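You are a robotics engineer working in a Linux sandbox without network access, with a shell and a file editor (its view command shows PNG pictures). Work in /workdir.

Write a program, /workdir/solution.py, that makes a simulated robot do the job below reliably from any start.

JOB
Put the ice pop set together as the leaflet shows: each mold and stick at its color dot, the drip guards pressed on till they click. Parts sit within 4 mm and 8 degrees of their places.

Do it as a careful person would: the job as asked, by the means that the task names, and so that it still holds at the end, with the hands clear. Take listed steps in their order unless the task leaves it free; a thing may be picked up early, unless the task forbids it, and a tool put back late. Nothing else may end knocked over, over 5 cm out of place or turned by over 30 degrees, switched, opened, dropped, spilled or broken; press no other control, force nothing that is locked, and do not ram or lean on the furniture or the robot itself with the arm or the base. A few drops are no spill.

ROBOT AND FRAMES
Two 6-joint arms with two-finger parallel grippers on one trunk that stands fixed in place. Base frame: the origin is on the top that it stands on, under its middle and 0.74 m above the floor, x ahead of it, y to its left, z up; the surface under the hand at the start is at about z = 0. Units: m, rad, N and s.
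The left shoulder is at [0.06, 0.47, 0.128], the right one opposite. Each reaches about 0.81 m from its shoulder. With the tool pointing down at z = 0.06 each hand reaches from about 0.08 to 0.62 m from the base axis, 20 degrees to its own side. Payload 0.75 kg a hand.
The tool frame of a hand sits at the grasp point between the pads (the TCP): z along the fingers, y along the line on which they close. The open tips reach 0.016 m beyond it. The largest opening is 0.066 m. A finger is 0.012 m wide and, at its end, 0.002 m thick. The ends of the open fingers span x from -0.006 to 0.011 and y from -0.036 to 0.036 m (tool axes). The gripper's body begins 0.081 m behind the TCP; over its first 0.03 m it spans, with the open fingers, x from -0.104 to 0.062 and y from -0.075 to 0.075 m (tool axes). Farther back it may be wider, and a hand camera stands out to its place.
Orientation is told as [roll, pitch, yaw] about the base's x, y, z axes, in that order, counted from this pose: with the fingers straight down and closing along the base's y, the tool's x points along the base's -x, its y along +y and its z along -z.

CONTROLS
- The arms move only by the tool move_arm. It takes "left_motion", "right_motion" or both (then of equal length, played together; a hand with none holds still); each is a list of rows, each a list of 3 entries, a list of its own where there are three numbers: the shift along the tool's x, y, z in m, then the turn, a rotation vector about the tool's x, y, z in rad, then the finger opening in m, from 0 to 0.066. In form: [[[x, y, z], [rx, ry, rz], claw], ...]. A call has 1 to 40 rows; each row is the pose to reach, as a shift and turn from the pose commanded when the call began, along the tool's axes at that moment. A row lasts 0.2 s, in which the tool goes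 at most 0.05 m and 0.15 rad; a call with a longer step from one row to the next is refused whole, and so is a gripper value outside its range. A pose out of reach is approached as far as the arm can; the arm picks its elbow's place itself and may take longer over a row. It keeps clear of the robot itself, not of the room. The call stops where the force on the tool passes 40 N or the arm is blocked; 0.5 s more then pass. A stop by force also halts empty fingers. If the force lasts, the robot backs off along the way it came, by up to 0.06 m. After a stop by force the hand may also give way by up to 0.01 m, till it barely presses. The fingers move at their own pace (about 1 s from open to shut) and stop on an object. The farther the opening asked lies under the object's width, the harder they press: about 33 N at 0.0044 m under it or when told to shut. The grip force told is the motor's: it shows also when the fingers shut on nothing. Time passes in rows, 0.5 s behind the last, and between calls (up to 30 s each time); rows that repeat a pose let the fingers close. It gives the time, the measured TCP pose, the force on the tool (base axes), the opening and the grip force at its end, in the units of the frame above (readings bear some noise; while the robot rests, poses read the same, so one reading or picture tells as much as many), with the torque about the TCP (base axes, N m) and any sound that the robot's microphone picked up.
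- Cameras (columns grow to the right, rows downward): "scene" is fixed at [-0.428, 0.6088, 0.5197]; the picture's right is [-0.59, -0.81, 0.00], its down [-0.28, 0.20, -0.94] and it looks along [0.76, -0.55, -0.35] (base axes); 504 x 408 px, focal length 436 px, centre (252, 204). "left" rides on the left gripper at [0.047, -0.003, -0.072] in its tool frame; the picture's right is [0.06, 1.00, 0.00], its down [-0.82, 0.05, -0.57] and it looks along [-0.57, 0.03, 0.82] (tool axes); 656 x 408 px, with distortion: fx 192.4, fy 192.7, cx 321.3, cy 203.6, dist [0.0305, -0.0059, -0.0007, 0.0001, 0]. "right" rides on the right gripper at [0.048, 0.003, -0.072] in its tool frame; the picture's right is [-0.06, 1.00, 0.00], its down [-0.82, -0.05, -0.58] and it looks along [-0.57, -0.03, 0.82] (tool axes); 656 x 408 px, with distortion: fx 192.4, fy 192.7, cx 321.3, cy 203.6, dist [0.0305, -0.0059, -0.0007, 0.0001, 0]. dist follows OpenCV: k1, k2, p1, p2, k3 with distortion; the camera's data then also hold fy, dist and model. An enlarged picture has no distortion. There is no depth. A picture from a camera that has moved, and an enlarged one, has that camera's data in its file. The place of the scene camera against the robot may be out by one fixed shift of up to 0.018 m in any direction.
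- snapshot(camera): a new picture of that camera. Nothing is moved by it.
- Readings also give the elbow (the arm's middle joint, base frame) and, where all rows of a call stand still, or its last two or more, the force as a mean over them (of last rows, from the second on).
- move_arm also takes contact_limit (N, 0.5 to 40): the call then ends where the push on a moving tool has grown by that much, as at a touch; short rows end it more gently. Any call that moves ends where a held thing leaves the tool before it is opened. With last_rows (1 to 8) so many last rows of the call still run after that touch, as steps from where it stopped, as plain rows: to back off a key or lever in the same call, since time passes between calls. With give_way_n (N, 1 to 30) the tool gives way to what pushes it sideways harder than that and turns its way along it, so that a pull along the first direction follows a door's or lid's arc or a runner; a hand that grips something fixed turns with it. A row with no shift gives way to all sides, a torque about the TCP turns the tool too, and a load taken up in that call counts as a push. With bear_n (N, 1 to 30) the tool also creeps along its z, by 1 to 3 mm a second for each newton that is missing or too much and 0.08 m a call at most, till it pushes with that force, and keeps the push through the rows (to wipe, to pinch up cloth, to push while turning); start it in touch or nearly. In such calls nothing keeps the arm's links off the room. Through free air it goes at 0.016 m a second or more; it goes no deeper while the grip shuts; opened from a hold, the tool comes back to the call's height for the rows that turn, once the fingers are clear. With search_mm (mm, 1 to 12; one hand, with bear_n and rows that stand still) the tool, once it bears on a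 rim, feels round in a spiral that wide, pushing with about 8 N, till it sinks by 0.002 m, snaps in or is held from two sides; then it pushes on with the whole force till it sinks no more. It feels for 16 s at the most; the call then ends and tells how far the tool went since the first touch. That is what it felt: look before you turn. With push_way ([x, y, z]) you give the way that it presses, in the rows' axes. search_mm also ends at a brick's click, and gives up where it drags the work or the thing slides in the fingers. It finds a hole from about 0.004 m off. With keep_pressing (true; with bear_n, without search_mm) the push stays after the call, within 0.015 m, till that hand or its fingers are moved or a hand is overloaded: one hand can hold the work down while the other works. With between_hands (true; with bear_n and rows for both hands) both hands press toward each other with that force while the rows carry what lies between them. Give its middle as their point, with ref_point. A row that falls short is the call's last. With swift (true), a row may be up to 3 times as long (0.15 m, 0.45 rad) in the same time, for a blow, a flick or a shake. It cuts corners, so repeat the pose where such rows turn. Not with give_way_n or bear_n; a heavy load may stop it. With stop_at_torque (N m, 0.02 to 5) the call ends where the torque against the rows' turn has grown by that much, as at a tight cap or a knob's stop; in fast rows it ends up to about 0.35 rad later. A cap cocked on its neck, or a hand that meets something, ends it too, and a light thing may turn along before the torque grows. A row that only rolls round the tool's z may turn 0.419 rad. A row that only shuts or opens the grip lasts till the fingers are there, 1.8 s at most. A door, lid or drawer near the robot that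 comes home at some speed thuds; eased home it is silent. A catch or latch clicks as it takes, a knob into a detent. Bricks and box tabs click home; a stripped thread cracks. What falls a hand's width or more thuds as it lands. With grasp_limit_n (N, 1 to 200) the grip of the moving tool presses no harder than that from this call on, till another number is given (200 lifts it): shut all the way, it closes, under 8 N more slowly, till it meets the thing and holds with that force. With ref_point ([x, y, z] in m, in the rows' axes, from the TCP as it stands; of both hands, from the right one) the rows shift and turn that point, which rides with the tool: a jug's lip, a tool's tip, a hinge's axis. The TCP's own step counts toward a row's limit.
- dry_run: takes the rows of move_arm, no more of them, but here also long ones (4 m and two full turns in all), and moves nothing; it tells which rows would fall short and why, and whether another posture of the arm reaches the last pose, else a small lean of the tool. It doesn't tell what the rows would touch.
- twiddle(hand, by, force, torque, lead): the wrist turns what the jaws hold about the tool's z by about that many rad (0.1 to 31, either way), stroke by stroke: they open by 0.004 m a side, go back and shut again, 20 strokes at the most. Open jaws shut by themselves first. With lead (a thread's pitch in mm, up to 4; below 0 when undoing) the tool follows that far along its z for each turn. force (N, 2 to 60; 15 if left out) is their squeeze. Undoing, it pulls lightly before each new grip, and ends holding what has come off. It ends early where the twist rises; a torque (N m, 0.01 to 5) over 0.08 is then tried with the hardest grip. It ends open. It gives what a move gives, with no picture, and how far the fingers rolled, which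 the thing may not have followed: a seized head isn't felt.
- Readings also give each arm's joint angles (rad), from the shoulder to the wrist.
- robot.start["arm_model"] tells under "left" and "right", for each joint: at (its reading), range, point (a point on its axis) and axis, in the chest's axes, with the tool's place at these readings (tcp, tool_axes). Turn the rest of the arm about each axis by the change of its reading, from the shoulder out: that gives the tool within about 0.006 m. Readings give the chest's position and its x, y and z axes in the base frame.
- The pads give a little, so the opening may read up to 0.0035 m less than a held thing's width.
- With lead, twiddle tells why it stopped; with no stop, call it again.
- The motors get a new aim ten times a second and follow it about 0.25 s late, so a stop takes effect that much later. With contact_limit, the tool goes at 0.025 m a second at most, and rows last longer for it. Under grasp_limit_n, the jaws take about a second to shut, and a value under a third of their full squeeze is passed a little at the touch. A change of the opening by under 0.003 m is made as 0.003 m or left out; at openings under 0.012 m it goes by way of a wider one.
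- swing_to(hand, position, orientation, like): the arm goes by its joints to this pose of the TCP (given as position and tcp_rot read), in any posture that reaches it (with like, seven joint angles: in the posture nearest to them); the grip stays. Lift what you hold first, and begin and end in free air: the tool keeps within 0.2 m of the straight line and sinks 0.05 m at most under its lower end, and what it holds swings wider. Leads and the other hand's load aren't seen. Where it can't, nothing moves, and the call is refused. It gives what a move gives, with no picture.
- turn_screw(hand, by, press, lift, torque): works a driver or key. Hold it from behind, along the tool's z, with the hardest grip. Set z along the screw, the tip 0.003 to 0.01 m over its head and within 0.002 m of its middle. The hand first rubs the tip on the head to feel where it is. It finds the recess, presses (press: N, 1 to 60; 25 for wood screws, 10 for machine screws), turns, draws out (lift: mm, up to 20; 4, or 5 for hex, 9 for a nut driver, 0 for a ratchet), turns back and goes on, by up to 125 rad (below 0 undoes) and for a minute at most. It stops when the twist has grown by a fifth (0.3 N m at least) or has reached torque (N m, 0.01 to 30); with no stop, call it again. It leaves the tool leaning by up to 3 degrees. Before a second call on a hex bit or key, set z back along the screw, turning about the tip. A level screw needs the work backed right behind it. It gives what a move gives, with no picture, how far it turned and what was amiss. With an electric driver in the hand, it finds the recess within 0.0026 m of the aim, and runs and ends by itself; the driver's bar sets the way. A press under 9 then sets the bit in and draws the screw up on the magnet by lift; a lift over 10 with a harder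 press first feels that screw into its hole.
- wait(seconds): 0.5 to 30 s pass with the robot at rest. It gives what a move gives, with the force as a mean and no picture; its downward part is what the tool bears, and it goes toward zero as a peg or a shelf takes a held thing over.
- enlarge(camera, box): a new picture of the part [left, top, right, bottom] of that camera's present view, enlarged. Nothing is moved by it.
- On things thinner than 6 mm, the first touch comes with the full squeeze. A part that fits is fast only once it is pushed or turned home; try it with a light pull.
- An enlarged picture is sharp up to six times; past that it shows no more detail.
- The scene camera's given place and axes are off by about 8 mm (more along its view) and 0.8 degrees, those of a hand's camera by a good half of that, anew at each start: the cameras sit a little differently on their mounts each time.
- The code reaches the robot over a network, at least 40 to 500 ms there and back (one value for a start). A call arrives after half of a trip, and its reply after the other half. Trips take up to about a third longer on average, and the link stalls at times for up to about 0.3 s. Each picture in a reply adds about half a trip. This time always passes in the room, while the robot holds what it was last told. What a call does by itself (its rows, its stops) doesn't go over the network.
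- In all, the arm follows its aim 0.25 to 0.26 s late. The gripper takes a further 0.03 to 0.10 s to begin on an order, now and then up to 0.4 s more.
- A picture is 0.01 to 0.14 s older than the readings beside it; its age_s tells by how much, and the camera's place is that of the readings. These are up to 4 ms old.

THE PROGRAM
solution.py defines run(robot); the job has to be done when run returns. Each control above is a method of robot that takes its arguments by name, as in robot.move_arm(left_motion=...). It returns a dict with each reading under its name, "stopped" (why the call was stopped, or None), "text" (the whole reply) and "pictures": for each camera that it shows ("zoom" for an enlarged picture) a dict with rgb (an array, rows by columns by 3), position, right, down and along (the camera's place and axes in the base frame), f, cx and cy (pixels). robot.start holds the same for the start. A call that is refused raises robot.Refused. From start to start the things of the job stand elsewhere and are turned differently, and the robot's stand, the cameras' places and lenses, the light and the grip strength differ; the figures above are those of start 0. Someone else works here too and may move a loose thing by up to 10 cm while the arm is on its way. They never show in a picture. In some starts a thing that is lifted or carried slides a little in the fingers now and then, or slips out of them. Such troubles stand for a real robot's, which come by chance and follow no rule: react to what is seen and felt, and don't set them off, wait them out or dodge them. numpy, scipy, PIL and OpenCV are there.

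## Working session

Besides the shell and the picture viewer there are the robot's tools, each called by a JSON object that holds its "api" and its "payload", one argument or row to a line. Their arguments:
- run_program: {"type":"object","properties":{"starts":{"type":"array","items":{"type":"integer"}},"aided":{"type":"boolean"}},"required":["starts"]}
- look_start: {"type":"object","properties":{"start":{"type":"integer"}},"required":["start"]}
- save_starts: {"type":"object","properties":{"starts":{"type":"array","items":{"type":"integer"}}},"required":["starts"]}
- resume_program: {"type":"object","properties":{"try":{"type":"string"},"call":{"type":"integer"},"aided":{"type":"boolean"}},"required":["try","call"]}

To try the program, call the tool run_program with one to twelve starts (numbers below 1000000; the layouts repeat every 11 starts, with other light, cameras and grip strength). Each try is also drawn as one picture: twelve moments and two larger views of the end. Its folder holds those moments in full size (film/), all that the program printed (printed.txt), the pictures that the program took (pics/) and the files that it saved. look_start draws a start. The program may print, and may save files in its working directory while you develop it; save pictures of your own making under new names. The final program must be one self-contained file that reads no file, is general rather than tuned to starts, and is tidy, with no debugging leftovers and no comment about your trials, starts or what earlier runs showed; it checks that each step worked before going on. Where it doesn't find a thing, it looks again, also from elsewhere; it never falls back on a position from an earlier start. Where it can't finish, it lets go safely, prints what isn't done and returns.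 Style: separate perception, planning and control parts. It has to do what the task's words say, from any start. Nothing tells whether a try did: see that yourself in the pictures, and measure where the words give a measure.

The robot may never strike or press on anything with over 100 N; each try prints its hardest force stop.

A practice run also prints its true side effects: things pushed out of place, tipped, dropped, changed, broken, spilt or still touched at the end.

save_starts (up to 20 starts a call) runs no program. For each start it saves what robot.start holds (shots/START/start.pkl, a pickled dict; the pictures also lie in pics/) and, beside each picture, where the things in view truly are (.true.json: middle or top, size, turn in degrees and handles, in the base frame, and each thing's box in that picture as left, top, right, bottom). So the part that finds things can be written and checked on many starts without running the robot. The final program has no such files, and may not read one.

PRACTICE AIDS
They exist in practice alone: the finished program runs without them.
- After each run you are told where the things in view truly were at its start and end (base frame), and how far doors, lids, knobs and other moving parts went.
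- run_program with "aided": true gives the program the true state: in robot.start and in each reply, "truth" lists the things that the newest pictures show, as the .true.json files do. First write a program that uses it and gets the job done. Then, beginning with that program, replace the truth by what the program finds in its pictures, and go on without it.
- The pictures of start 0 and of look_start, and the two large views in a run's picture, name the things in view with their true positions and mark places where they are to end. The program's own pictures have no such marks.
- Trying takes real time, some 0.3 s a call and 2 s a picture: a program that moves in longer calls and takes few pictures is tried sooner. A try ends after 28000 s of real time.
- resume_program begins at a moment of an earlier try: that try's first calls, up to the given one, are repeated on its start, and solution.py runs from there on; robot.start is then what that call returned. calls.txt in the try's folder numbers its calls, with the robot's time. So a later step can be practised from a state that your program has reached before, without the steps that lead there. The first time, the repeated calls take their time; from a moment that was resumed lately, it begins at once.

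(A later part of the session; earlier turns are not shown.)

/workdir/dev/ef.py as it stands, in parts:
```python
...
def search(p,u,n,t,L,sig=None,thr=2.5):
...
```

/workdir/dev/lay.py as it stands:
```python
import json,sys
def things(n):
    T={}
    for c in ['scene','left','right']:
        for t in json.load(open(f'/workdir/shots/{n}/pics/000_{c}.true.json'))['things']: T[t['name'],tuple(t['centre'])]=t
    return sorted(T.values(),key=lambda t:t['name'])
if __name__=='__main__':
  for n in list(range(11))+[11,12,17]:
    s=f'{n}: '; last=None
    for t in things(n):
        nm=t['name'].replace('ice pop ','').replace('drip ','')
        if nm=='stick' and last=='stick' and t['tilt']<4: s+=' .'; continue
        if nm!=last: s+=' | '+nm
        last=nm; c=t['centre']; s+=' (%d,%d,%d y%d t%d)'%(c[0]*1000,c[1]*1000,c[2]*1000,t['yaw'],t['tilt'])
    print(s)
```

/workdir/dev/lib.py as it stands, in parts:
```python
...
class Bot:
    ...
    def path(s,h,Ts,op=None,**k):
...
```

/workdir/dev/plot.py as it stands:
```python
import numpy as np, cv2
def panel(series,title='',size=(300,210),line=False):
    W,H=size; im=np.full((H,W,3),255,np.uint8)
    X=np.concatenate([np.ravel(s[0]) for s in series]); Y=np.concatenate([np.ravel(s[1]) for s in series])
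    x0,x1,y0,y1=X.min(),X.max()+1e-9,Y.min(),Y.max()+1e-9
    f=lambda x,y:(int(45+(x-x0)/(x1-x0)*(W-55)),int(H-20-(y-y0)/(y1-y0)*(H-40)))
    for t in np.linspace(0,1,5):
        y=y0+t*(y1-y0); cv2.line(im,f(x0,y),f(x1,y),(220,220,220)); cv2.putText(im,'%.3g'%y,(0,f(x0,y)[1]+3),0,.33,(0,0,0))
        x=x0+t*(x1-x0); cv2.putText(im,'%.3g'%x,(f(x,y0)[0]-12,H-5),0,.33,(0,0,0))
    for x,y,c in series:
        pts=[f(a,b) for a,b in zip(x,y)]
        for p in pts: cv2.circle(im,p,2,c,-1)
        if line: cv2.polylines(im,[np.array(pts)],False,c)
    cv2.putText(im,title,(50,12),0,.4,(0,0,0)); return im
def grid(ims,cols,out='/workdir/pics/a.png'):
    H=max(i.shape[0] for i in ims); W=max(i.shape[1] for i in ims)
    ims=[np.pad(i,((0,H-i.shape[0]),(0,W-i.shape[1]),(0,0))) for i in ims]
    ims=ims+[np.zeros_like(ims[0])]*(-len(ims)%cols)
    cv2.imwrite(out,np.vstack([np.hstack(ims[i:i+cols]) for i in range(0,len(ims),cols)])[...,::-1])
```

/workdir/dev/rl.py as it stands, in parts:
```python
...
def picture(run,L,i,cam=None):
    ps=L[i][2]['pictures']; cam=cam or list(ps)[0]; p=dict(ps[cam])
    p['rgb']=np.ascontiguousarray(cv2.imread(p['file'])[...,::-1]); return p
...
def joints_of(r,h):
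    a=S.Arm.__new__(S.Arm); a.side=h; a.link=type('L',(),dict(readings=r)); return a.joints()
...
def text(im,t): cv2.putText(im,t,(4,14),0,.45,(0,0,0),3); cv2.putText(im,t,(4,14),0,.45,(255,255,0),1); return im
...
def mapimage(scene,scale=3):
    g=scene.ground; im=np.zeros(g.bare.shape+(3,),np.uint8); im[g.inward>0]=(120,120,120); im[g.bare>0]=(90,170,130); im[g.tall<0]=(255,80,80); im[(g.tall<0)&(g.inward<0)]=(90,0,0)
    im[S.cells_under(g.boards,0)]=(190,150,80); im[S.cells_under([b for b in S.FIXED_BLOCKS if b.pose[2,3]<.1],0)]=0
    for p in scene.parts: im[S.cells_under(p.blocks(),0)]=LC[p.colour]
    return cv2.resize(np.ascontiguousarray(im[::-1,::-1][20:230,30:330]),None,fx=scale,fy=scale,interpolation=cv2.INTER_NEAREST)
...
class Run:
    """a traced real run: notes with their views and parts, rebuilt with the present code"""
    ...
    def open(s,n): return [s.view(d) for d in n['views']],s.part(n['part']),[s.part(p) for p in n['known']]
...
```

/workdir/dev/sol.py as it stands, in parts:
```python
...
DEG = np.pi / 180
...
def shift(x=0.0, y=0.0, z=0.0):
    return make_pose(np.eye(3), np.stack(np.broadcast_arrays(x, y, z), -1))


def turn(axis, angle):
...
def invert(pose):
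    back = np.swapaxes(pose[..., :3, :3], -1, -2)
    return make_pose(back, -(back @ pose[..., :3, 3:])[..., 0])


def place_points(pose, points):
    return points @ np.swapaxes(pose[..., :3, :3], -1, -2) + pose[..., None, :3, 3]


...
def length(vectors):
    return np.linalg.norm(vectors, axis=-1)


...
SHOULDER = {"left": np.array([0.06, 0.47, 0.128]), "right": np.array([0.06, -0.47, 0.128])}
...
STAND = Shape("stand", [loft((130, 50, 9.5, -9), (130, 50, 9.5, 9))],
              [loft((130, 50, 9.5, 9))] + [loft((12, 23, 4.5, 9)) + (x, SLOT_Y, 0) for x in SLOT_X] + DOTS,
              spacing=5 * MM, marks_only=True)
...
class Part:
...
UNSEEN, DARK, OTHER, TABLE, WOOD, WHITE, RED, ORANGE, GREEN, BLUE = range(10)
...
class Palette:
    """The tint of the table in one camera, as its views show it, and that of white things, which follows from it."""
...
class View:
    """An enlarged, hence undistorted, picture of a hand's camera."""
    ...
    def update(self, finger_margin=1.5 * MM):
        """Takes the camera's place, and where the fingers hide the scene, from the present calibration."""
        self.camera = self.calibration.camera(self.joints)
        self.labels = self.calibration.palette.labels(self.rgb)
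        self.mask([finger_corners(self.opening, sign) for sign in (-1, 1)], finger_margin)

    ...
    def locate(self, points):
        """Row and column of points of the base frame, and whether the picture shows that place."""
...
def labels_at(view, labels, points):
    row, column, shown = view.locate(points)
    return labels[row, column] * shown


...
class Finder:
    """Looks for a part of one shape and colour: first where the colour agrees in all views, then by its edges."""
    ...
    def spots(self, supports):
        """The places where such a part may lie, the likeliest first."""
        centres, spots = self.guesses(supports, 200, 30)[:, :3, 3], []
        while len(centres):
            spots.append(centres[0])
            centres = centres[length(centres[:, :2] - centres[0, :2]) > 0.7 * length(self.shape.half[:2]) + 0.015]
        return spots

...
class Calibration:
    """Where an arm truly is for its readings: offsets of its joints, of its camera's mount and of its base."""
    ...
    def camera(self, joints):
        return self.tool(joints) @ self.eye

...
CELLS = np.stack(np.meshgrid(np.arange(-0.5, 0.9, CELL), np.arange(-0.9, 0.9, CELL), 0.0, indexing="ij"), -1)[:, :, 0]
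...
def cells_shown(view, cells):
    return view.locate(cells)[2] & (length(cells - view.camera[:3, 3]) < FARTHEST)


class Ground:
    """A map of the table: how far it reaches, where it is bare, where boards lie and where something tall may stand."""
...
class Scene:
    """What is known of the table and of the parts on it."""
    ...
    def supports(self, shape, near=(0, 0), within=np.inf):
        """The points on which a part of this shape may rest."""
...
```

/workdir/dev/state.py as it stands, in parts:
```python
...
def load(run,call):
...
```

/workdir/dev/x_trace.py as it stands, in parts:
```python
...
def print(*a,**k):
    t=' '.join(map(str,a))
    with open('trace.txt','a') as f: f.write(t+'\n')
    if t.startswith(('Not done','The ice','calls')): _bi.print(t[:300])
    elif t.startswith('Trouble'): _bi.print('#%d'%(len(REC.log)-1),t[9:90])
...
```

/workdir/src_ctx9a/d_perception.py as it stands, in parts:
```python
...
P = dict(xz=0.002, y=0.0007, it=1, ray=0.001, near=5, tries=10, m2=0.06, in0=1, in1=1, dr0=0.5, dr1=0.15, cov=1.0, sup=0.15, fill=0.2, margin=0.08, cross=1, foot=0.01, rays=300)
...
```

View /workdir/pics/a.png

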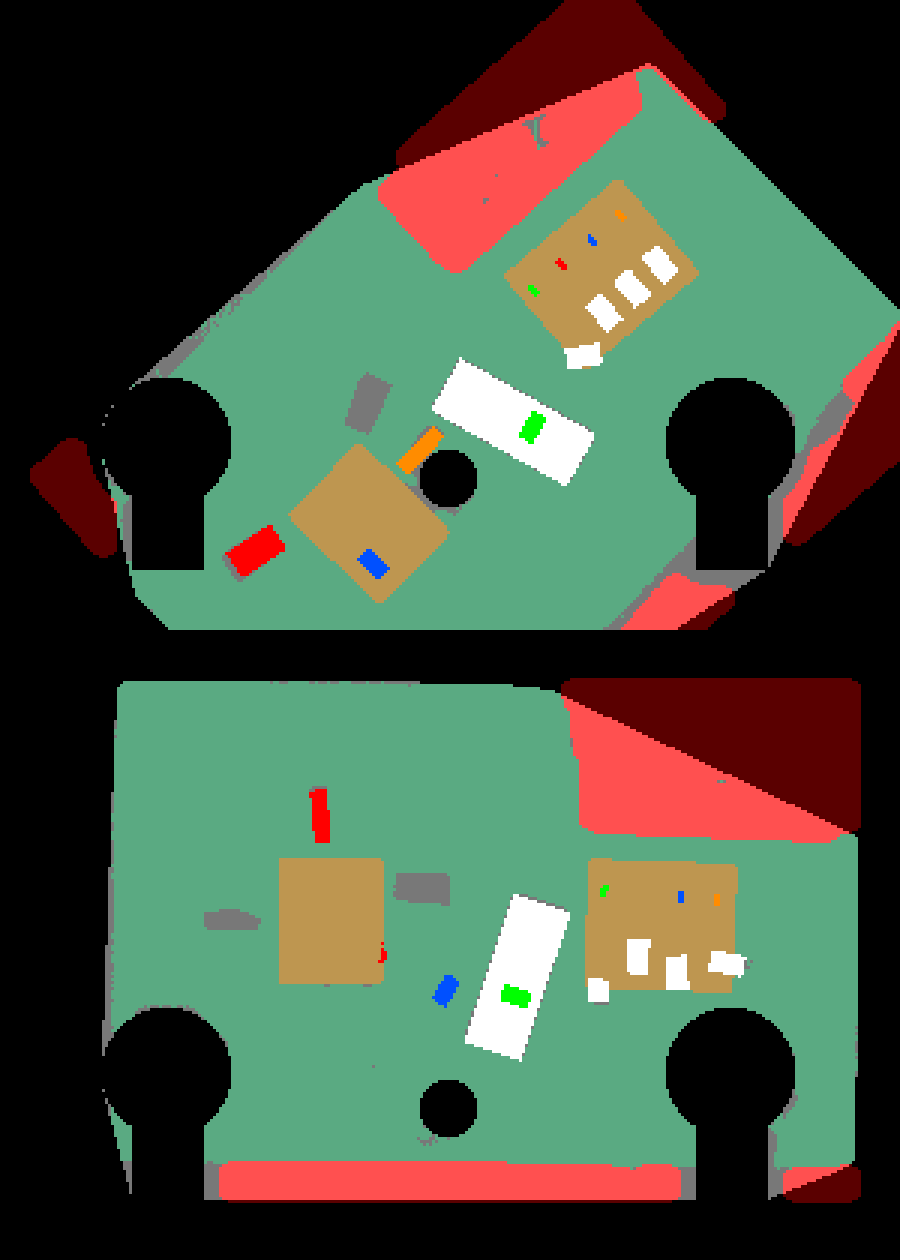

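```bash
cd /workdir/dev; export OMP_NUM_THREADS=1 OPENBLAS_NUM_THREADS=1; grep -n "identify" ../runs/023_start9/trace.txt | head -22 | cut -c1-130; cat v.py | cut -c1-220; cat t42.py | cut -c1-240
```

```text
2:  79 #34 identify stand at 543 -316 9: 527 -338 12 tilt 0 q0.44 f0.81 a0.35 c0.51 n199 views 1 
4:  79 #34 identify stand at 565 -264 9: 553 -291 10 tilt 0 q0.28 f0.91 a0.70 c0.72 n161 views 1 
6:  79 #34 identify stand at 482 -355 9: 504 -323 10 tilt 5 q0.39 f0.92 a0.69 c0.63 n218 views 1 
8:  79 #34 identify stand at 229 -73 9: 207 -56 9 tilt 6 q0.62 f0.79 a0.57 c1.00 n294 views 1 
10:  79 #34 identify stand at 110 -69 9: 161 -48 3 tilt 6 q0.58 f0.63 a0.34 c0.99 n278 views 1 
12:  79 #34 identify stand at 204 -108 9: 193 -110 2 tilt 4 q0.83 f0.85 a0.61 c0.93 n380 views 1 
15:  90 #36 identify stand at 160 -119 9: 160 -120 7 tilt 2 q0.20 f0.83 a0.55 c0.71 n109 views 1 
17:  90 #36 identify stand at 264 -175 9: 274 -123 10 tilt 2 q0.44 f0.95 a0.56 c0.95 n193 views 1 
21: 104 #40 identify stand at 202 -150 9: 215 -113 8 tilt 1 q0.95 f0.95 a0.55 c0.81 n483 views 1 
23: 104 #40 identify stand at 330 -126 9: 292 -102 8 tilt 1 q0.22 f0.47 a0.35 c0.79 n101 views 1 
27: 118 #44 identify stand at 271 -52 9: 260 -79 7 tilt 5 q0.38 f0.97 a0.52 c0.88 n214 views 1 
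29: 118 #44 identify stand at 349 -140 9: 344 -109 8 tilt 7 q0.20 f0.64 a0.35 c0.93 n109 views 1 
32: 123 #46 identify stand at 206 -82 9: 216 -89 -1 tilt 4 q0.66 f0.85 a0.62 c0.93 n290 views 1 
34: 123 #46 identify stand at 330 -101 9: 289 -81 9 tilt 4 q0.37 f0.67 a0.31 c0.78 n113 views 1 
37: 127 #48 identify stand at 211 -77 9: 205 -97 2 tilt 1 q0.71 f0.99 a0.68 c1.00 n328 views 1 
39: 127 #48 identify stand at 299 -153 9: 264 -115 1 tilt 1 q0.65 f0.77 a0.50 c1.00 n316 views 1 
50: 187 #68 identify red mold at 493 210 23: 486 213 24 tilt 88 q0.81 f0.98 a0.80 c0.97 n176 views 2 (6.4s)
51: 199 #72 identify orange mold at 264 115 44: 258 114 54 tilt 0 q0.92 f0.90 a0.73 c1.00 n239 views 2 (2.0s)
52: 208 #76 identify green mold at 364 42 12: 365 43 13 tilt 89 q0.96 f0.99 a0.78 c1.00 n227 views 2 (6.7s)
53: 218 #80 identify blue mold at 315 362 23: 311 360 24 tilt 89 q0.87 f0.97 a0.80 c0.96 n187 views 2 (8.6s)
54: 218 #80 identify red stick at 275 115 56: 269 109 57 tilt 27 q0.78 f0.84 a0.53 c0.67 n62 views 3 (4.0s)
55: 218 #80 identify red stick at 275 115 56: 269 109 57 tilt 27 q0.78 f0.84 a0.53 c0.67 n62 views 3 (4.7s)
"""v.py RUN scale WxH cols call[:kind[:name]]... -> overlays of the recorded fits"""
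import sys,rl,sol as S,numpy as np
from sol import *
from plot import grid
R=rl.Run(sys.argv[1]); sc=float(sys.argv[2]); crop=tuple(map(int,sys.argv[3].split('x'))) if 'x' in sys.argv[3] else None; ims=[]
for a in sys.argv[5:]:
    if '/' in a: R=rl.Run(a.split('/')[0]); a=a.split('/')[1]
    c,*k=a.split(':'); ns=R.at(int(c),*(k[:1]),*k[1:]) if k and k[0] else R.at(int(c))
    items=[(R.part(n['part']).shape,n['pose']) for n in ns]
    for v in R.open(ns[-1])[0]: ims.append(rl.text((rl.draw(v,items,sc,crop) if crop else rl.draw(v,items,sc)[:,int(200*sc):int(470*sc)] if sys.argv[3]=="c" else rl.draw(v,items,sc)),a+' q%.2f'%ns[-1]['q']))
grid(ims,int(sys.argv[4]),'/workdir/pics/a.png')
"""re-runs identify on recorded calls"""
import rl,numpy as np,sys,time,sol as S
from sol import *
R=rl.Run(sys.argv[1]); fq=lambda f:'q%.2f f%.2f a%.2f c%.2f n%.0f'%(f.quality,f.filled,f.agreement,f.covered,f.support)
for n in R.notes:
    if n['kind']=='identify' and n['part'][0]!='stand' and (len(sys.argv)<3 or sys.argv[2] in n['part'][0]):
        V,p,k=R.open(n); f=Finder(p.shape,p.colour,V,k).identify(n['sup'],p.pose[:3,3])
        print(n['call'],describe(p.shape,p.colour),len(V),'was',(n['pose'][:3,3]*1000).round(),'t%.0f q%.2f'%(np.degrees(np.arccos(n['pose'][2,2])),n['q']),'now',(f.pose[:3,3]*1000).round(),'t%.0f'%np.degrees(np.arccos(f.pose[2,2])),fq(f),f
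```

```bash
cd /workdir/runs; python3 - <<'E'
import re,glob,numpy as np,collections
rows=collections.defaultdict(list)
for f in sorted(glob.glob('02[23]_start*/trace.txt')):
    for l in open(f):
        m=re.search(r'#(\d+) identify (.*) at .*: (.*) tilt (\d+) q([\d.]+) f([\d.]+) a([-\d.]+)(?: c([\d.]+))? n(\d+) views (\d)',l)
        if m and 'stand' not in m[2]:
            q,fl,a,c,n,v=float(m[5]),float(m[6]),float(m[7]),float(m[8] or 0),int(m[9]),int(m[10]); k=m[2].split()[-1]
            rows[k].append((q,fl,a,c,n))
            if q>.66 and a>.45 and n>60 and (c<.85 or q<.78 or a<.55): print(f[:-10],m[1],m[2],m[3],'t'+m[4],'q%.2f f%.2f a%.2f c%.2f n%d v%d'%(q,fl,a,c,n,v))
for k,r in rows.items():
    r=np.array(r); g=r[(r[:,0]>.78)&(r[:,2]>.45)&(r[:,4]>60)]; print(k,len(r),len(g),np.percentile(g,[2,10,50],axis=0).round(2).tolist())
E
grep -n -E "identify|Trouble|mapped|stand q" 023_start15/trace.txt | head -70 | cut -c1-110 | awk '{$1=$1};1' | paste - - | cut -c1-200
```

```text
022_start0 313 drip guard 212 -479 18 t31 q0.69 f0.93 a0.49 c0.64 n153 v2
022_start2 72 blue mold 301 270 51 t1 q0.75 f0.90 a0.73 c0.99 n229 v2
022_start2 72 blue mold 302 270 52 t1 q0.74 f0.84 a0.71 c1.00 n299 v3
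022_start3 94 drip guard 254 -261 19 t0 q0.76 f0.97 a0.87 c0.98 n401 v3
022_start3 98 drip guard 263 -322 18 t1 q0.69 f0.98 a0.90 c0.97 n416 v3
022_start3 98 drip guard 263 -322 18 t1 q0.69 f0.98 a0.90 c0.97 n416 v3
022_start3 98 drip guard 213 -407 14 t30 q0.70 f0.96 a0.76 c0.99 n236 v2
022_start3 102 drip guard 212 -407 13 t31 q0.76 f0.97 a0.85 c0.98 n409 v3
022_start3 102 drip guard 262 -322 18 t1 q0.72 f0.98 a0.90 c0.96 n413 v3
022_start3 102 drip guard 262 -322 18 t1 q0.72 f0.98 a0.90 c0.96 n413 v3
022_start3 102 drip guard 262 -322 18 t1 q0.70 f0.99 a0.92 c0.96 n545 v4
022_start5 70 orange mold 196 129 49 t1 q0.80 f0.81 a0.61 c0.82 n218 v2
023_start11 87 blue stick 349 -387 65 t1 q0.75 f0.78 a0.68 c0.99 n147 v3
023_start11 91 drip guard 260 -242 18 t0 q0.72 f0.98 a0.86 c0.97 n306 v2
023_start11 93 drip guard 260 -242 18 t1 q0.74 f0.99 a0.90 c0.97 n458 v3
023_start11 93 drip guard 243 -322 18 t1 q0.76 f1.00 a0.87 c0.97 n298 v2
023_start11 95 drip guard 243 -322 18 t1 q0.72 f0.99 a0.90 c0.97 n436 v3
023_start11 97 drip guard 243 -322 18 t1 q0.72 f0.99 a0.92 c0.96 n584 v4
023_start11 97 drip guard 283 -395 19 t1 q0.71 f0.99 a0.90 c0.96 n405 v3
023_start11 97 drip guard 283 -396 18 t1 q0.75 f1.00 a0.91 c0.96 n438 v3
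023_start12 86 blue stick 355 -379 65 t1 q0.94 f0.56 a0.47 c0.99 n91 v2
023_start14 85 blue stick 366 -307 63 t1 q0.76 f0.65 a0.53 c0.99 n83 v2
023_start14 87 blue stick 367 -306 64 t2 q0.74 f0.65 a0.56 c1.00 n117 v3
023_start14 89 drip guard 255 -261 19 t2 q0.72 f0.99 a0.86 c0.96 n263 v2
023_start14 93 drip guard 254 -260 18 t1 q0.73 f0.98 a0.89 c0.96 n458 v3
023_start14 93 drip guard 264 -321 19 t2 q0.71 f0.98 a0.86 c0.97 n284 v2
023_start14 95 drip guard 263 -321 18 t1 q0.72 f0.98 a0.89 c0.98 n436 v3
023_start14 97 drip guard 263 -322 18 t1 q0.70 f0.96 a0.90 c0.98 n560 v4
023_start14 97 drip guard 245 -199 18 t1 q0.71 f0.92 a0.84 c0.97 n433 v3
023_start14 97 drip guard 245 -199 18 t1 q0.71 f0.92 a0.84 c0.97 n433 v3
023_start14 99 drip guard 245 -199 18 t1 q0.72 f0.91 a0.85 c0.98 n578 v4
023_start14 113 drip guard 213 -406 14 t31 q0.72 f0.96 a0.84 c0.98 n281 v2
023_start14 115 drip guard 213 -406 14 t31 q0.68 f0.98 a0.87 c0.96 n391 v3
023_start14 333 drip guard 213 -407 13 t31 q0.76 f0.97 a0.85 c0.97 n290 v2
023_start14 335 drip guard 213 -407 13 t31 q0.68 f0.98 a0.90 c0.98 n377 v3
023_start14 339 drip guard 213 -407 13 t30 q0.67 f0.98 a0.87 c0.99 n499 v4
023_start14 468 drip guard 213 -407 13 t31 q0.76 f0.97 a0.85 c0.97 n289 v2
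023_start14 470 drip guard 213 -407 14 t31 q0.69 f0.98 a0.90 c0.99 n390 v3
023_start14 656 drip guard 212 -407 15 t32 q0.72 f0.96 a0.87 c0.97 n505 v4
023_start14 695 drip guard 312 -356 17 t2 q0.75 f0.94 a0.77 c0.98 n231 v2
023_start14 723 drip guard 312 -356 20 t1 q0.69 f0.96 a0.84 c0.98 n284 v2
023_start14 725 drip guard 312 -357 20 t1 q0.67 f0.97 a0.88 c0.96 n407 v3
023_start14 860 drip guard 312 -356 19 t1 q0.70 f0.98 a0.86 c0.97 n296 v2
023_start14 862 drip guard 312 -357 19 t1 q0.68 f0.97 a0.88 c0.97 n419 v3
023_start14 1150 drip guard 312 -355 20 t1 q0.72 f1.00 a0.87 c0.97 n286 v2
023_start14 1152 drip guard 312 -355 19 t0 q0.74 f1.00 a0.91 c0.98 n439 v3
023_start14 1182 green mold 198 -19 48 t4 q0.77 f0.98 a0.71 c0.98 n179 v2
023_start14 1184 green mold 198 -18 48 t3 q0.71 f0.99 a0.78 c0.97 n256 v3
023_start14 1186 green mold 197 -17 48 t1 q0.72 f0.99 a0.80 c0.99 n343 v4
023_start15 181 blue mold 199 206 53 t1 q0.77 f0.87 a0.71 c1.00 n208 v2
023_start15 183 blue mold 199 206 53 t1 q0.71 f0.89 a0.76 c1.00 n285 v3
023_start15 185 blue mold 199 206 53 t1 q0.77 f0.88 a0.78 c1.00 n419 v4
023_start18 80 orange mold 240 204 53 t1 q0.87 f0.64 a0.52 c1.00 n246 v2
023_start18 91 orange stick 356 -431 62 t6 q0.74 f0.77 a0.65 c0.97 n78 v2
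023_start18 101 drip guard 284 -447 17 t0 q0.84 f0.96 a0.72 c0.75 n350 v2
023_start7 87 blue stick 360 -370 63 t1 q0.72 f0.92 a0.81 c0.99 n96 v3
023_start7 87 blue stick 360 -370 63 t1 q0.72 f0.92 a0.81 c0.99 n96 v3
023_start7 89 blue stick 360 -370 63 t1 q0.68 f0.88 a0.80 c0.99 n134 v4
023_start7 89 blue stick 359 -370 64 t2 q0.73 f0.92 a0.73 c0.99 n76 v3
023_start7 89 blue stick 360 -370 63 t1 q0.68 f0.88 a0.80 c0.99 n133 v4
023_start7 89 drip guard 286 -447 18 t0 q0.84 f0.98 a0.78 c0.80 n352 v2
023_start7 91 drip guard 260 -240 17 t1 q0.73 f0.99 a0.86 c0.96 n319 v2
023_start7 93 drip guard 260 -240 17 t1 q0.76 f0.99 a0.90 c0.98 n481 v3
023_start7 95 drip guard 223 -309 18 t1 q0.71 f0.97 a0.85 c0.90 n304 v2
023_start7 97 drip guard 223 -309 18 t1 q0.74 f0.98 a0.89 c0.94 n477 v3
023_start8 82 orange stick 361 -443 63 t4 q0.73 f0.89 a0.76 c0.98 n69 v2
023_start9 80 red stick 269 109 57 t27 q0.78 f0.84 a0.53 c0.67 n62 v3
023_start9 80 red stick 269 109 57 t27 q0.78 f0.84 a0.53 c0.67 n62 v3
023_start9 95 drip guard 242 -464 18 t1 q0.91 f0.96 a0.76 c0.79 n395 v2
mold 146 129 [[0.8, 0.74, 0.59, 0.93, 193.0], [0.82, 0.82, 0.65, 0.97, 214.8], [0.9, 0.95, 0.78, 0.99, 223.0]]
stick 97 69 [[0.8, 0.68, 0.57, 0.88, 71.36], [0.84, 0.73, 0.6, 0.95, 79.6], [0.92, 0.86, 0.72, 0.99, 96.0]]
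guard 351 61 [[0.81, 0.88, 0.72, 0.79, 283.0], [0.83, 0.93, 0.76, 0.91, 337.0], [0.91, 0.97, 0.84, 0.98, 372.0]]
1: 94 #39 mapped 18 views	2: 94 #39 identify stand at 594 -608 9: 564 -629 13 tilt 4 q0.28 f0.90 a0.60 c0.59 n126 views 1
3: 94 #39 stand q0.37 f0.90 a0.59 n160	4: 94 #39 identify stand at 480 -589 9: 519 -587 14 tilt 2 q0.38 f0.92 a0.47 c0.82 n220 views 1
5: 94 #39 stand q0.51 f0.81 a0.38 n296	6: 94 #39 identify stand at 584 -678 9: 555 -654 11 tilt 2 q0.17 f0.94 a0.59 c0.60 n86 views 1
7: 94 #39 stand q0.21 f0.84 a0.51 n100	8: 94 #39 identify stand at 478 -616 9: 517 -640 10 tilt 2 q0.20 f0.84 a0.62 c0.64 n104 views 1
9: 94 #39 stand q0.24 f0.87 a0.53 n128	10: 94 #39 identify stand at -160 -519 9: -155 -532 19 tilt 7 q0.33 f0.39 a0.28 c0.33 n128 views 1
11: 94 #39 stand q0.40 f0.29 a0.08 n171	12: 94 #39 identify stand at -150 -401 9: -145 -410 7 tilt 8 q0.15 f0.43 a0.25 c0.83 n70 views 1
13: 94 #39 stand q0.20 f0.42 a0.02 n102	14: 94 #39 identify stand at -156 -440 9: -117 -421 8 tilt 6 q0.29 f0.91 a0.63 c0.80 n146 views 1
15: 94 #39 stand q0.34 f0.88 a0.53 n178	16: 94 #39 identify stand at -35 532 9: -19 539 9 tilt 1 q0.44 f0.87 a0.58 c0.51 n213 views 1
17: 94 #39 stand q0.46 f0.76 a0.45 n229	18: 94 #39 identify stand at -134 535 9: -126 526 5 tilt 5 q0.23 f0.91 a0.67 c0.61 n101 views 1
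19: 94 #39 stand q0.40 f0.89 a0.62 n186	20: 94 #39 identify stand at 548 -311 9: 537 -336 9 tilt 4 q0.32 f0.79 a0.54 c0.60 n130 views 1
21: 94 #39 stand q0.39 f0.83 a0.35 n152	22: 94 #39 identify stand at 490 -422 9: 517 -412 14 tilt 3 q0.36 f0.86 a0.48 c0.65 n195 views 1
23: 94 #39 stand q0.35 f0.85 a0.47 n191	24: 94 #39 identify stand at 536 -365 9: 581 -377 6 tilt 4 q0.36 f0.92 a0.53 c0.47 n188 views 1
25: 94 #39 stand q0.37 f0.92 a0.53 n191	26: 94 #39 identify stand at 590 -264 9: 595 -305 13 tilt 1 q0.36 f0.96 a0.43 c0.49 n146 views 1
27: 94 #39 stand q0.38 f0.96 a0.43 n151	28: 94 #39 identify stand at -145 327 9: -118 298 12 tilt 5 q0.25 f0.87 a0.39 c0.56 n150 views 1
29: 94 #39 stand q0.31 f0.83 a0.36 n188	30: 94 #39 identify stand at -115 237 9: -127 248 9 tilt 7 q0.37 f0.50 a0.19 c0.58 n103 views 1
31: 94 #39 stand q0.39 f0.57 a0.20 n107	32: 94 #39 identify stand at -90 407 9: -97 417 9 tilt 1 q0.36 f0.68 a0.42 c0.40 n145 views 1
33: 94 #39 stand q0.41 f0.44 a0.11 n150	34: 94 #39 identify stand at 594 -608 9: 564 -629 13 tilt 4 q0.28 f0.90 a0.60 c0.59 n126 views 1
35: 94 #39 stand q0.37 f0.90 a0.59 n160	36: 94 #39 identify stand at 561 -500 9: 515 -527 7 tilt 3 q0.40 f0.86 a0.48 c0.60 n224 views 1
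37: 94 #39 stand q0.50 f0.81 a0.41 n287	38: 94 #39 identify stand at 557 -605 9: 540 -595 11 tilt 5 q0.31 f0.77 a0.47 c0.67 n156 views 1
39: 94 #39 stand q0.31 f0.77 a0.47 n155	40: 94 #39 identify stand at 603 -435 9: 545 -441 11 tilt 4 q0.35 f0.91 a0.60 c0.42 n183 views 1
41: 94 #39 stand q0.40 f0.87 a0.36 n202	42: 94 #39 identify stand at 251 -75 9: 251 -71 8 tilt 5 q0.68 f0.71 a0.50 c0.97 n302 views 1
43: 94 #39 stand q0.69 f0.65 a0.45 n303	44: 94 #39 identify stand at 266 -20 9: 270 -25 17 tilt 7 q0.55 f0.72 a0.55 c1.00 n259 views 1
45: 94 #39 stand q0.68 f0.83 a0.63 n320	46: 94 #39 identify stand at 667 496 9: 673 501 9 tilt 6 q0.04 f0.69 a0.20 c0.32 n17 views 1
47: 94 #39 stand q0.06 f0.65 a0.22 n22	48: 94 #39 identify stand at 667 446 9: 669 463 5 tilt 3 q0.06 f0.53 a0.30 c0.58 n24 views 1
49: 94 #39 stand q0.07 f0.48 a0.32 n21	50: 113 #43 identify stand at 583 -551 9: 531 -558 9 tilt 1 q0.32 f0.76 a0.40 c0.74 n177 views 1
51: 113 #43 stand q0.44 f0.80 a0.56 n261	52: 113 #43 identify stand at 480 -604 9: 511 -562 8 tilt 4 q0.44 f0.86 a0.56 c0.75 n255 views 1
53: 113 #43 stand q0.48 f0.86 a0.61 n280	54: 113 #43 identify stand at 596 -590 9: 583 -632 15 tilt 4 q0.22 f0.91 a0.53 c0.73 n116 views 1
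55: 113 #43 stand q0.30 f0.84 a0.44 n167	56: 113 #43 identify stand at 584 -705 9: 588 -665 13 tilt 4 q0.13 f0.87 a0.45 c0.70 n68 views 1
57: 113 #43 stand q0.19 f0.79 a0.44 n98	58: 130 #47 identify stand at -106 -408 9: -105 -416 8 tilt 4 q0.16 f0.80 a0.51 c0.65 n78 views 1
59: 130 #47 stand q0.19 f0.90 a0.68 n97	60: 130 #47 identify stand at -154 -577 9: -164 -584 14 tilt 4 q0.13 f0.34 a0.23 c0.12 n54 views 1
61: 130 #47 stand q0.18 f0.26 a-0.05 n68	62: 130 #47 identify stand at -105 -396 9: -122 -413 6 tilt 3 q0.19 f0.90 a0.66 c0.55 n94 views 1
63: 130 #47 stand q0.27 f0.95 a0.48 n123	64: 130 #47 identify stand at -166 -495 9: -173 -493 8 tilt 2 q0.26 f0.71 a0.54 c0.64 n144 views 1
65: 130 #47 stand q0.29 f0.73 a0.49 n167	66: 149 #52 identify stand at -140 531 9: -109 520 12 tilt 2 q0.13 f0.99 a0.41 c0.36 n47 views 1
67: 149 #52 stand q0.15 f0.99 a0.34 n56	68: 149 #52 identify stand at -97 534 9: -84 532 10 tilt 2 q0.12 f0.85 a0.41 c0.44 n60 views 1
69: 149 #52 stand q0.38 f0.97 a0.40 n204	70: 163 #57 identify stand at 463 -340 9: 504 -349 11 tilt 2 q0.22 f0.89 a0.47 c0.42 n103 views 1
```

```bash
cd /workdir/dev; export OMP_NUM_THREADS=1 OPENBLAS_NUM_THREADS=1; (timeout 500 python state.py 023_start15 38 39 & timeout 500 python state.py 023_start14 60 97; wait) 2>&1 | tail -4; cat > t68.py <<'E'
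import state,rl,numpy as np,sys,time,cv2
from sol import *
from plot import grid
j=state.load(sys.argv[1],int(sys.argv[2])); V=j.scout.map_views[:int(sys.argv[3])]
for a in j.arms: print(a.side,a.calibration.palette.table,a.calibration.palette.white)
ims=[]
for v in V[::2]: ims+=[cv2.resize(v.rgb,None,fx=.4,fy=.4),cv2.resize(rl.LC[v.labels],None,fx=.4,fy=.4,interpolation=cv2.INTER_NEAREST)]
grid(ims,6,'/workdir/pics/a.png')
E
python t68.py 023_start15 39 18
```

```text
saved 38
saved 60
saved 39
saved 97
left [-0.095 -0.075] [ 0.005 -0.005]
right [-0.075 -0.075] [ 0.015 -0.015]
```

View /workdir/pics/a.png

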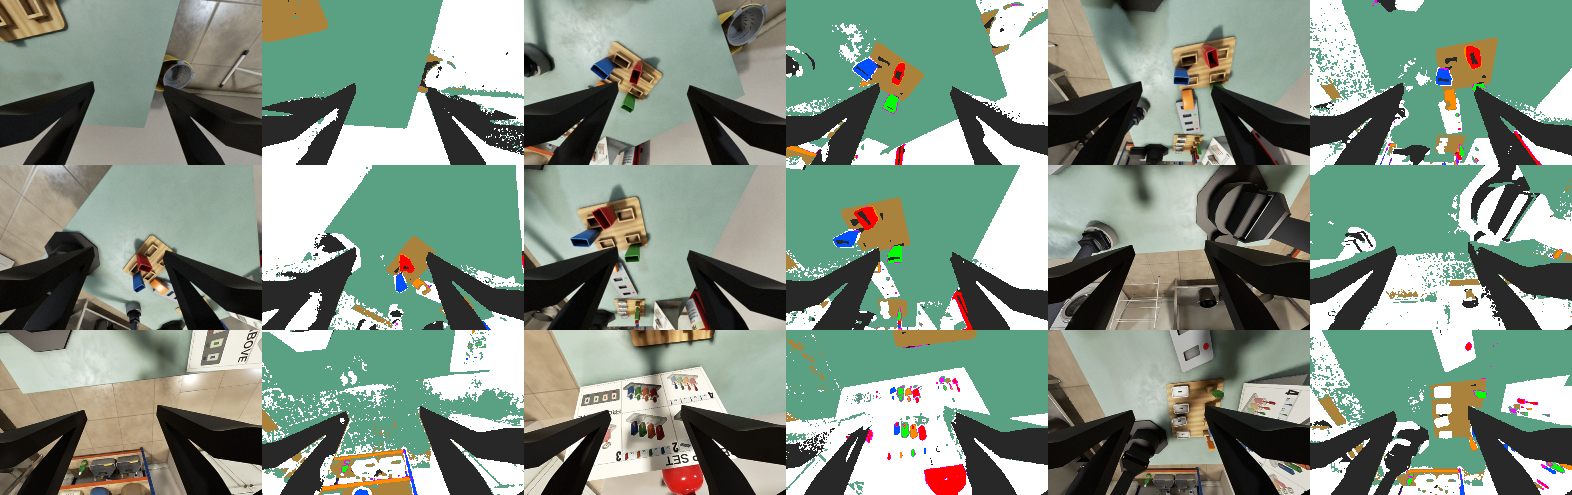

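```bash
cd /workdir/dev; export OMP_NUM_THREADS=1 OPENBLAS_NUM_THREADS=1; cat > t69.py <<'E'
import state,rl,numpy as np,sys,time,cv2
from sol import *
from plot import grid
j=state.load(sys.argv[1],int(sys.argv[2])); V=j.scout.map_views
im=rl.mapimage(j.scene); sp=Finder(STAND,WHITE,V).spots(j.scene.supports(STAND)); print(np.array(sp))
lab=np.array([labels_at(v,v.labels,CELLS)*cells_shown(v,CELLS) for v in V]); seen=(lab>DARK).sum(0)
rgb=np.zeros(CELLS.shape); w=np.zeros(CELLS.shape[:2])
for v in V:
    r,c,s=v.locate(CELLS); k=s*cells_shown(v,CELLS)/length(CELLS-v.camera[:3,3])**4; rgb+=v.rgb[r,c]*k[...,None]; w+=k
f=lambda a:cv2.resize(np.ascontiguousarray(a.astype(np.uint8)[::-1,::-1][20:230,30:330]),None,fx=3,fy=3,interpolation=cv2.INTER_NEAREST)
grid([cv2.resize(i,None,fx=.8,fy=.8) for i in(im,f(rgb/np.maximum(w,1e-9)[...,None]))],2,'/workdir/pics/a.png')
E
python t69.py 023_start15 39; grep -n -E "Trouble|stand q0\.[789]" ../runs/023_start15/trace.txt | head -8 | cut -c1-100
```

```text
[[ 0.56  -0.574  0.009]
 [ 0.57  -0.696  0.009]
 [-0.145  0.329  0.009]
 [-0.091  0.537  0.009]
 [ 0.571 -0.345  0.009]
 [ 0.259 -0.13   0.009]
 [-0.152 -0.476  0.009]
 [ 0.522 -0.459  0.009]
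 [ 0.02  -0.726  0.009]
 [-0.157  0.185  0.009]
 [-0.155 -0.168  0.009]
 [ 0.665  0.483  0.009]
 [-0.095 -0.018  0.009]
 [ 0.271  0.     0.009]
 [ 0.129  0.572  0.009]
 [ 0.506 -0.245  0.009]]
78:Trouble: the stand is nowhere to be seen.
116: 246 #93   stand q0.70 f0.70 a0.49 n308 
155:Trouble: the stand is nowhere to be seen.
173: 381 #142   stand q0.78 f0.83 a0.61 n363 
177: 381 #142   stand q0.73 f0.84 a0.61 n303 
180: 395 #144   stand q0.94 f0.87 a0.64 n471 
183: 400 #146   stand q0.90 f0.90 a0.66 n474 
184: 404 #148   stand q0.95 f0.87 a0.63 n465 
```

View /workdir/pics/a.png

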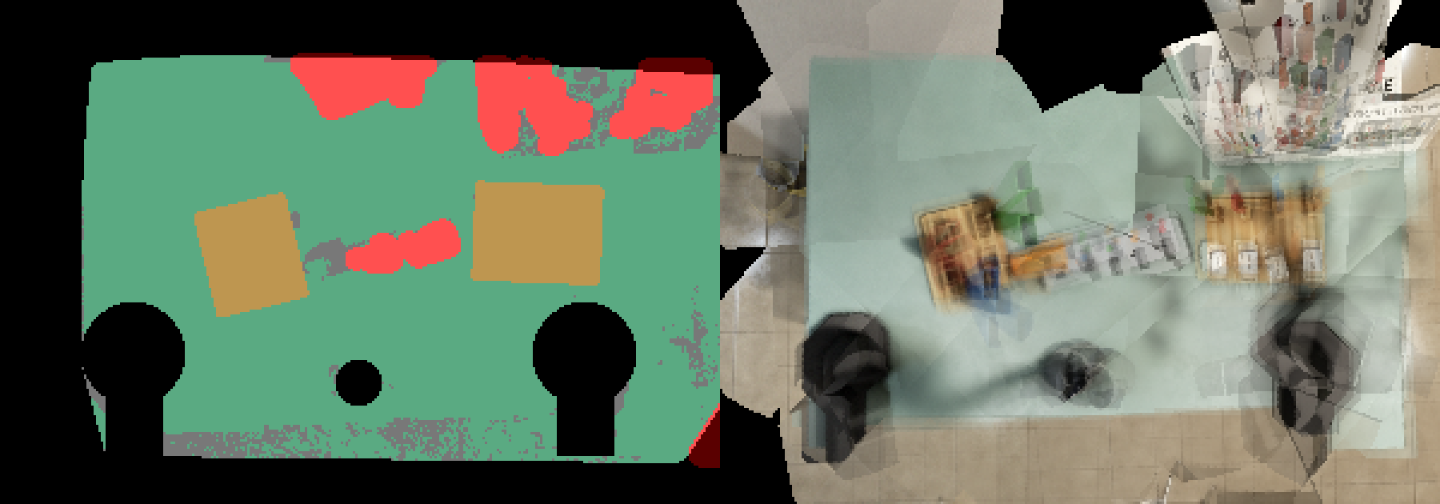

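```bash
cd /workdir/dev; export OMP_NUM_THREADS=1 OPENBLAS_NUM_THREADS=1; cat > maps.py <<'E'
import rl,numpy as np,glob,os,cv2,pickle,sys
from sol import *
from lay import things
def runs(*pre): return sorted({os.path.basename(f) for p in pre for f in glob.glob(f'/workdir/runs/{p}*')},key=lambda r:(r[:3],int(r.split('start')[1].split('_')[0])))
def number(run): return int(run.split('start')[1].split('_')[0])
def mapviews(R):
    "the views up to the first grip, with the final calibration"
    L=R.L; cal={}; V=[]; last=L[0][2]
    for n in R.notes:
        if n['kind']=='refit' or n['part'][0]!='stand':
            for d in n['views']:
                if d['side'] not in cal: pal=Palette(); pal.table,pal.white=d['table'],d['white']; cal[d['side']]=Calibration(d['side'],R.mount[d['side']],pal,d['errors'])
    for i,(n,k,r) in enumerate(L):
        if not isinstance(r,dict): continue
        if 'left_position' in r: last=r
        if n=='move_arm' and any(k[m][-1][2]==0 for m in k): break
        if n=='enlarge': h=k['camera']; v=View(rl.picture(R.run,L,i),cal[h],rl.joints_of(last,h),last[h+'_opening']); v.wide=k['box'][0]<100; v.call=i; V.append(v)
    return cal,V
def regions(n):
    room=shift(-.115,-.18)@turn(Z,41*DEG) if n%11==6 else np.eye(4); P=place_points(invert(room),CELLS); t=[t for t in things(n%11) if t['name']=='leaflet'][0]
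    Q=place_points(invert(shift(*t['centre'][:2])@turn(Z,t['yaw']*DEG)),CELLS); out=np.maximum(np.abs(P[...,0]-.28)-.4,np.abs(P[...,1])-.625)
    leaf=(np.abs(Q[...,0])<.21)&(np.abs(Q[...,1])<.0965); return out,leaf,.265*(1-np.abs(Q[...,1])/.0965)
if __name__=='__main__':
    from plot import grid
    ims=[]
    for run in runs(*sys.argv[1:]):
        R=rl.Run(run); cal,V=mapviews(R); out,leaf,hgt=regions(number(run)); st=[n for n in R.notes if n['kind']=='refit' and n['part'][0]=='stand'][0]; res=[]
        for c in cal.values(): c.palette=Palette([v for v in V if v.calibration is c])
        for v in V: v.update()
        for vs in ([v for v in V if v.wide][:20],V):
            g=Ground(vs,[Part(STAND,WHITE,st['pose'])]); safe=(g.tall<0)|(g.inward<-.07); reach=np.minimum(*[length(CELLS[...,:2]-s[:2]) for s in SHOULDER.values()])<.62
            res.append('leaf %.2f high %.2f | beyond %3.0f mm bare beyond %4d | true table: tall %4d'%(safe[leaf&reach].mean(),safe[leaf&reach&(hgt>.13)].mean(),1000*out[g.inward>0].max(),((g.bare>.045)&(out>-.03)).sum(),((g.tall<0)&(out<-.02)&~leaf&reach&(g.inward>0)).sum()))
        print(run[4:].ljust(8),len(V),' || '.join(res),flush=True); sc=Scene(); sc.ground=g; ims.append(rl.text(cv2.resize(rl.mapimage(sc),None,fx=.33,fy=.33),run))
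    grid(ims,5,'/workdir/pics/a.png')
E
python maps.py 022 023
```

```text
start0   58 leaf 0.92 high 0.88 | beyond  60 mm bare beyond  749 | true table: tall  609 || leaf 1.00 high 1.00 | beyond  55 mm bare beyond  732 | true table: tall  423
start1   48 leaf 0.95 high 0.93 | beyond  60 mm bare beyond  842 | true table: tall  676 || leaf 0.99 high 0.99 | beyond  60 mm bare beyond  831 | true table: tall  836
start2   47 leaf 0.96 high 0.94 | beyond  55 mm bare beyond  619 | true table: tall  605 || leaf 0.99 high 1.00 | beyond  55 mm bare beyond  697 | true table: tall  487
start3   50 leaf 0.97 high 0.96 | beyond  30 mm bare beyond   83 | true table: tall  178 || leaf 0.99 high 1.00 | beyond  30 mm bare beyond   77 | true table: tall  172
start4   42 leaf 0.98 high 0.99 | beyond  55 mm bare beyond  806 | true table: tall  440 || leaf 0.99 high 1.00 | beyond  55 mm bare beyond  828 | true table: tall  404
start5   44 leaf 0.91 high 0.88 | beyond  55 mm bare beyond  559 | true table: tall  651 || leaf 0.99 high 0.99 | beyond  55 mm bare beyond  626 | true table: tall  521
start6   47 leaf 0.83 high 0.76 | beyond 137 mm bare beyond 1419 | true table: tall  710 || leaf 1.00 high 0.99 | beyond 137 mm bare beyond 1401 | true table: tall  715
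start7   47 leaf 0.96 high 0.95 | beyond  55 mm bare beyond  505 | true table: tall  512 || leaf 1.00 high 1.00 | beyond  55 mm bare beyond  508 | true table: tall  372
start8   46 leaf 0.97 high 0.95 | beyond  55 mm bare beyond  410 | true table: tall  892 || leaf 0.98 high 0.98 | beyond  55 mm bare beyond  511 | true table: tall  894
start9   50 leaf 0.98 high 0.98 | beyond  55 mm bare beyond  746 | true table: tall 1045 || leaf 0.99 high 1.00 | beyond  55 mm bare beyond 1008 | true table: tall  772
start10  46 leaf 0.89 high 0.84 | beyond  60 mm bare beyond  741 | true table: tall 1085 || leaf 0.99 high 1.00 | beyond  60 mm bare beyond  770 | true table: tall  951
start11  54 leaf 0.94 high 0.89 | beyond  60 mm bare beyond  790 | true table: tall  629 || leaf 1.00 high 1.00 | beyond  60 mm bare beyond  823 | true table: tall  558
start12  44 leaf 0.96 high 0.96 | beyond  55 mm bare beyond  699 | true table: tall  697 || leaf 0.99 high 1.00 | beyond  55 mm bare beyond  702 | true table: tall  616
start13  46 leaf 0.94 high 0.95 | beyond  55 mm bare beyond  610 | true table: tall  652 || leaf 0.99 high 1.00 | beyond  55 mm bare beyond  684 | true table: tall  685
start14  62 leaf 0.97 high 0.95 | beyond  30 mm bare beyond   74 | true table: tall  270 || leaf 1.00 high 1.00 | beyond  30 mm bare beyond  115 | true table: tall  277
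start15  97 leaf 0.94 high 0.96 | beyond  55 mm bare beyond  738 | true table: tall  355 || leaf 0.99 high 1.00 | beyond  60 mm bare beyond 1035 | true table: tall  149
start16  45 leaf 0.91 high 0.84 | beyond  55 mm bare beyond  404 | true table: tall  696 || leaf 0.99 high 0.98 | beyond  55 mm bare beyond  590 | true table: tall  675
start18  51 leaf 0.95 high 0.93 | beyond 290 mm bare beyond 2120 | true table: tall  472 || leaf 0.99 high 0.99 | beyond 290 mm bare beyond 1869 | true table: tall  417
```

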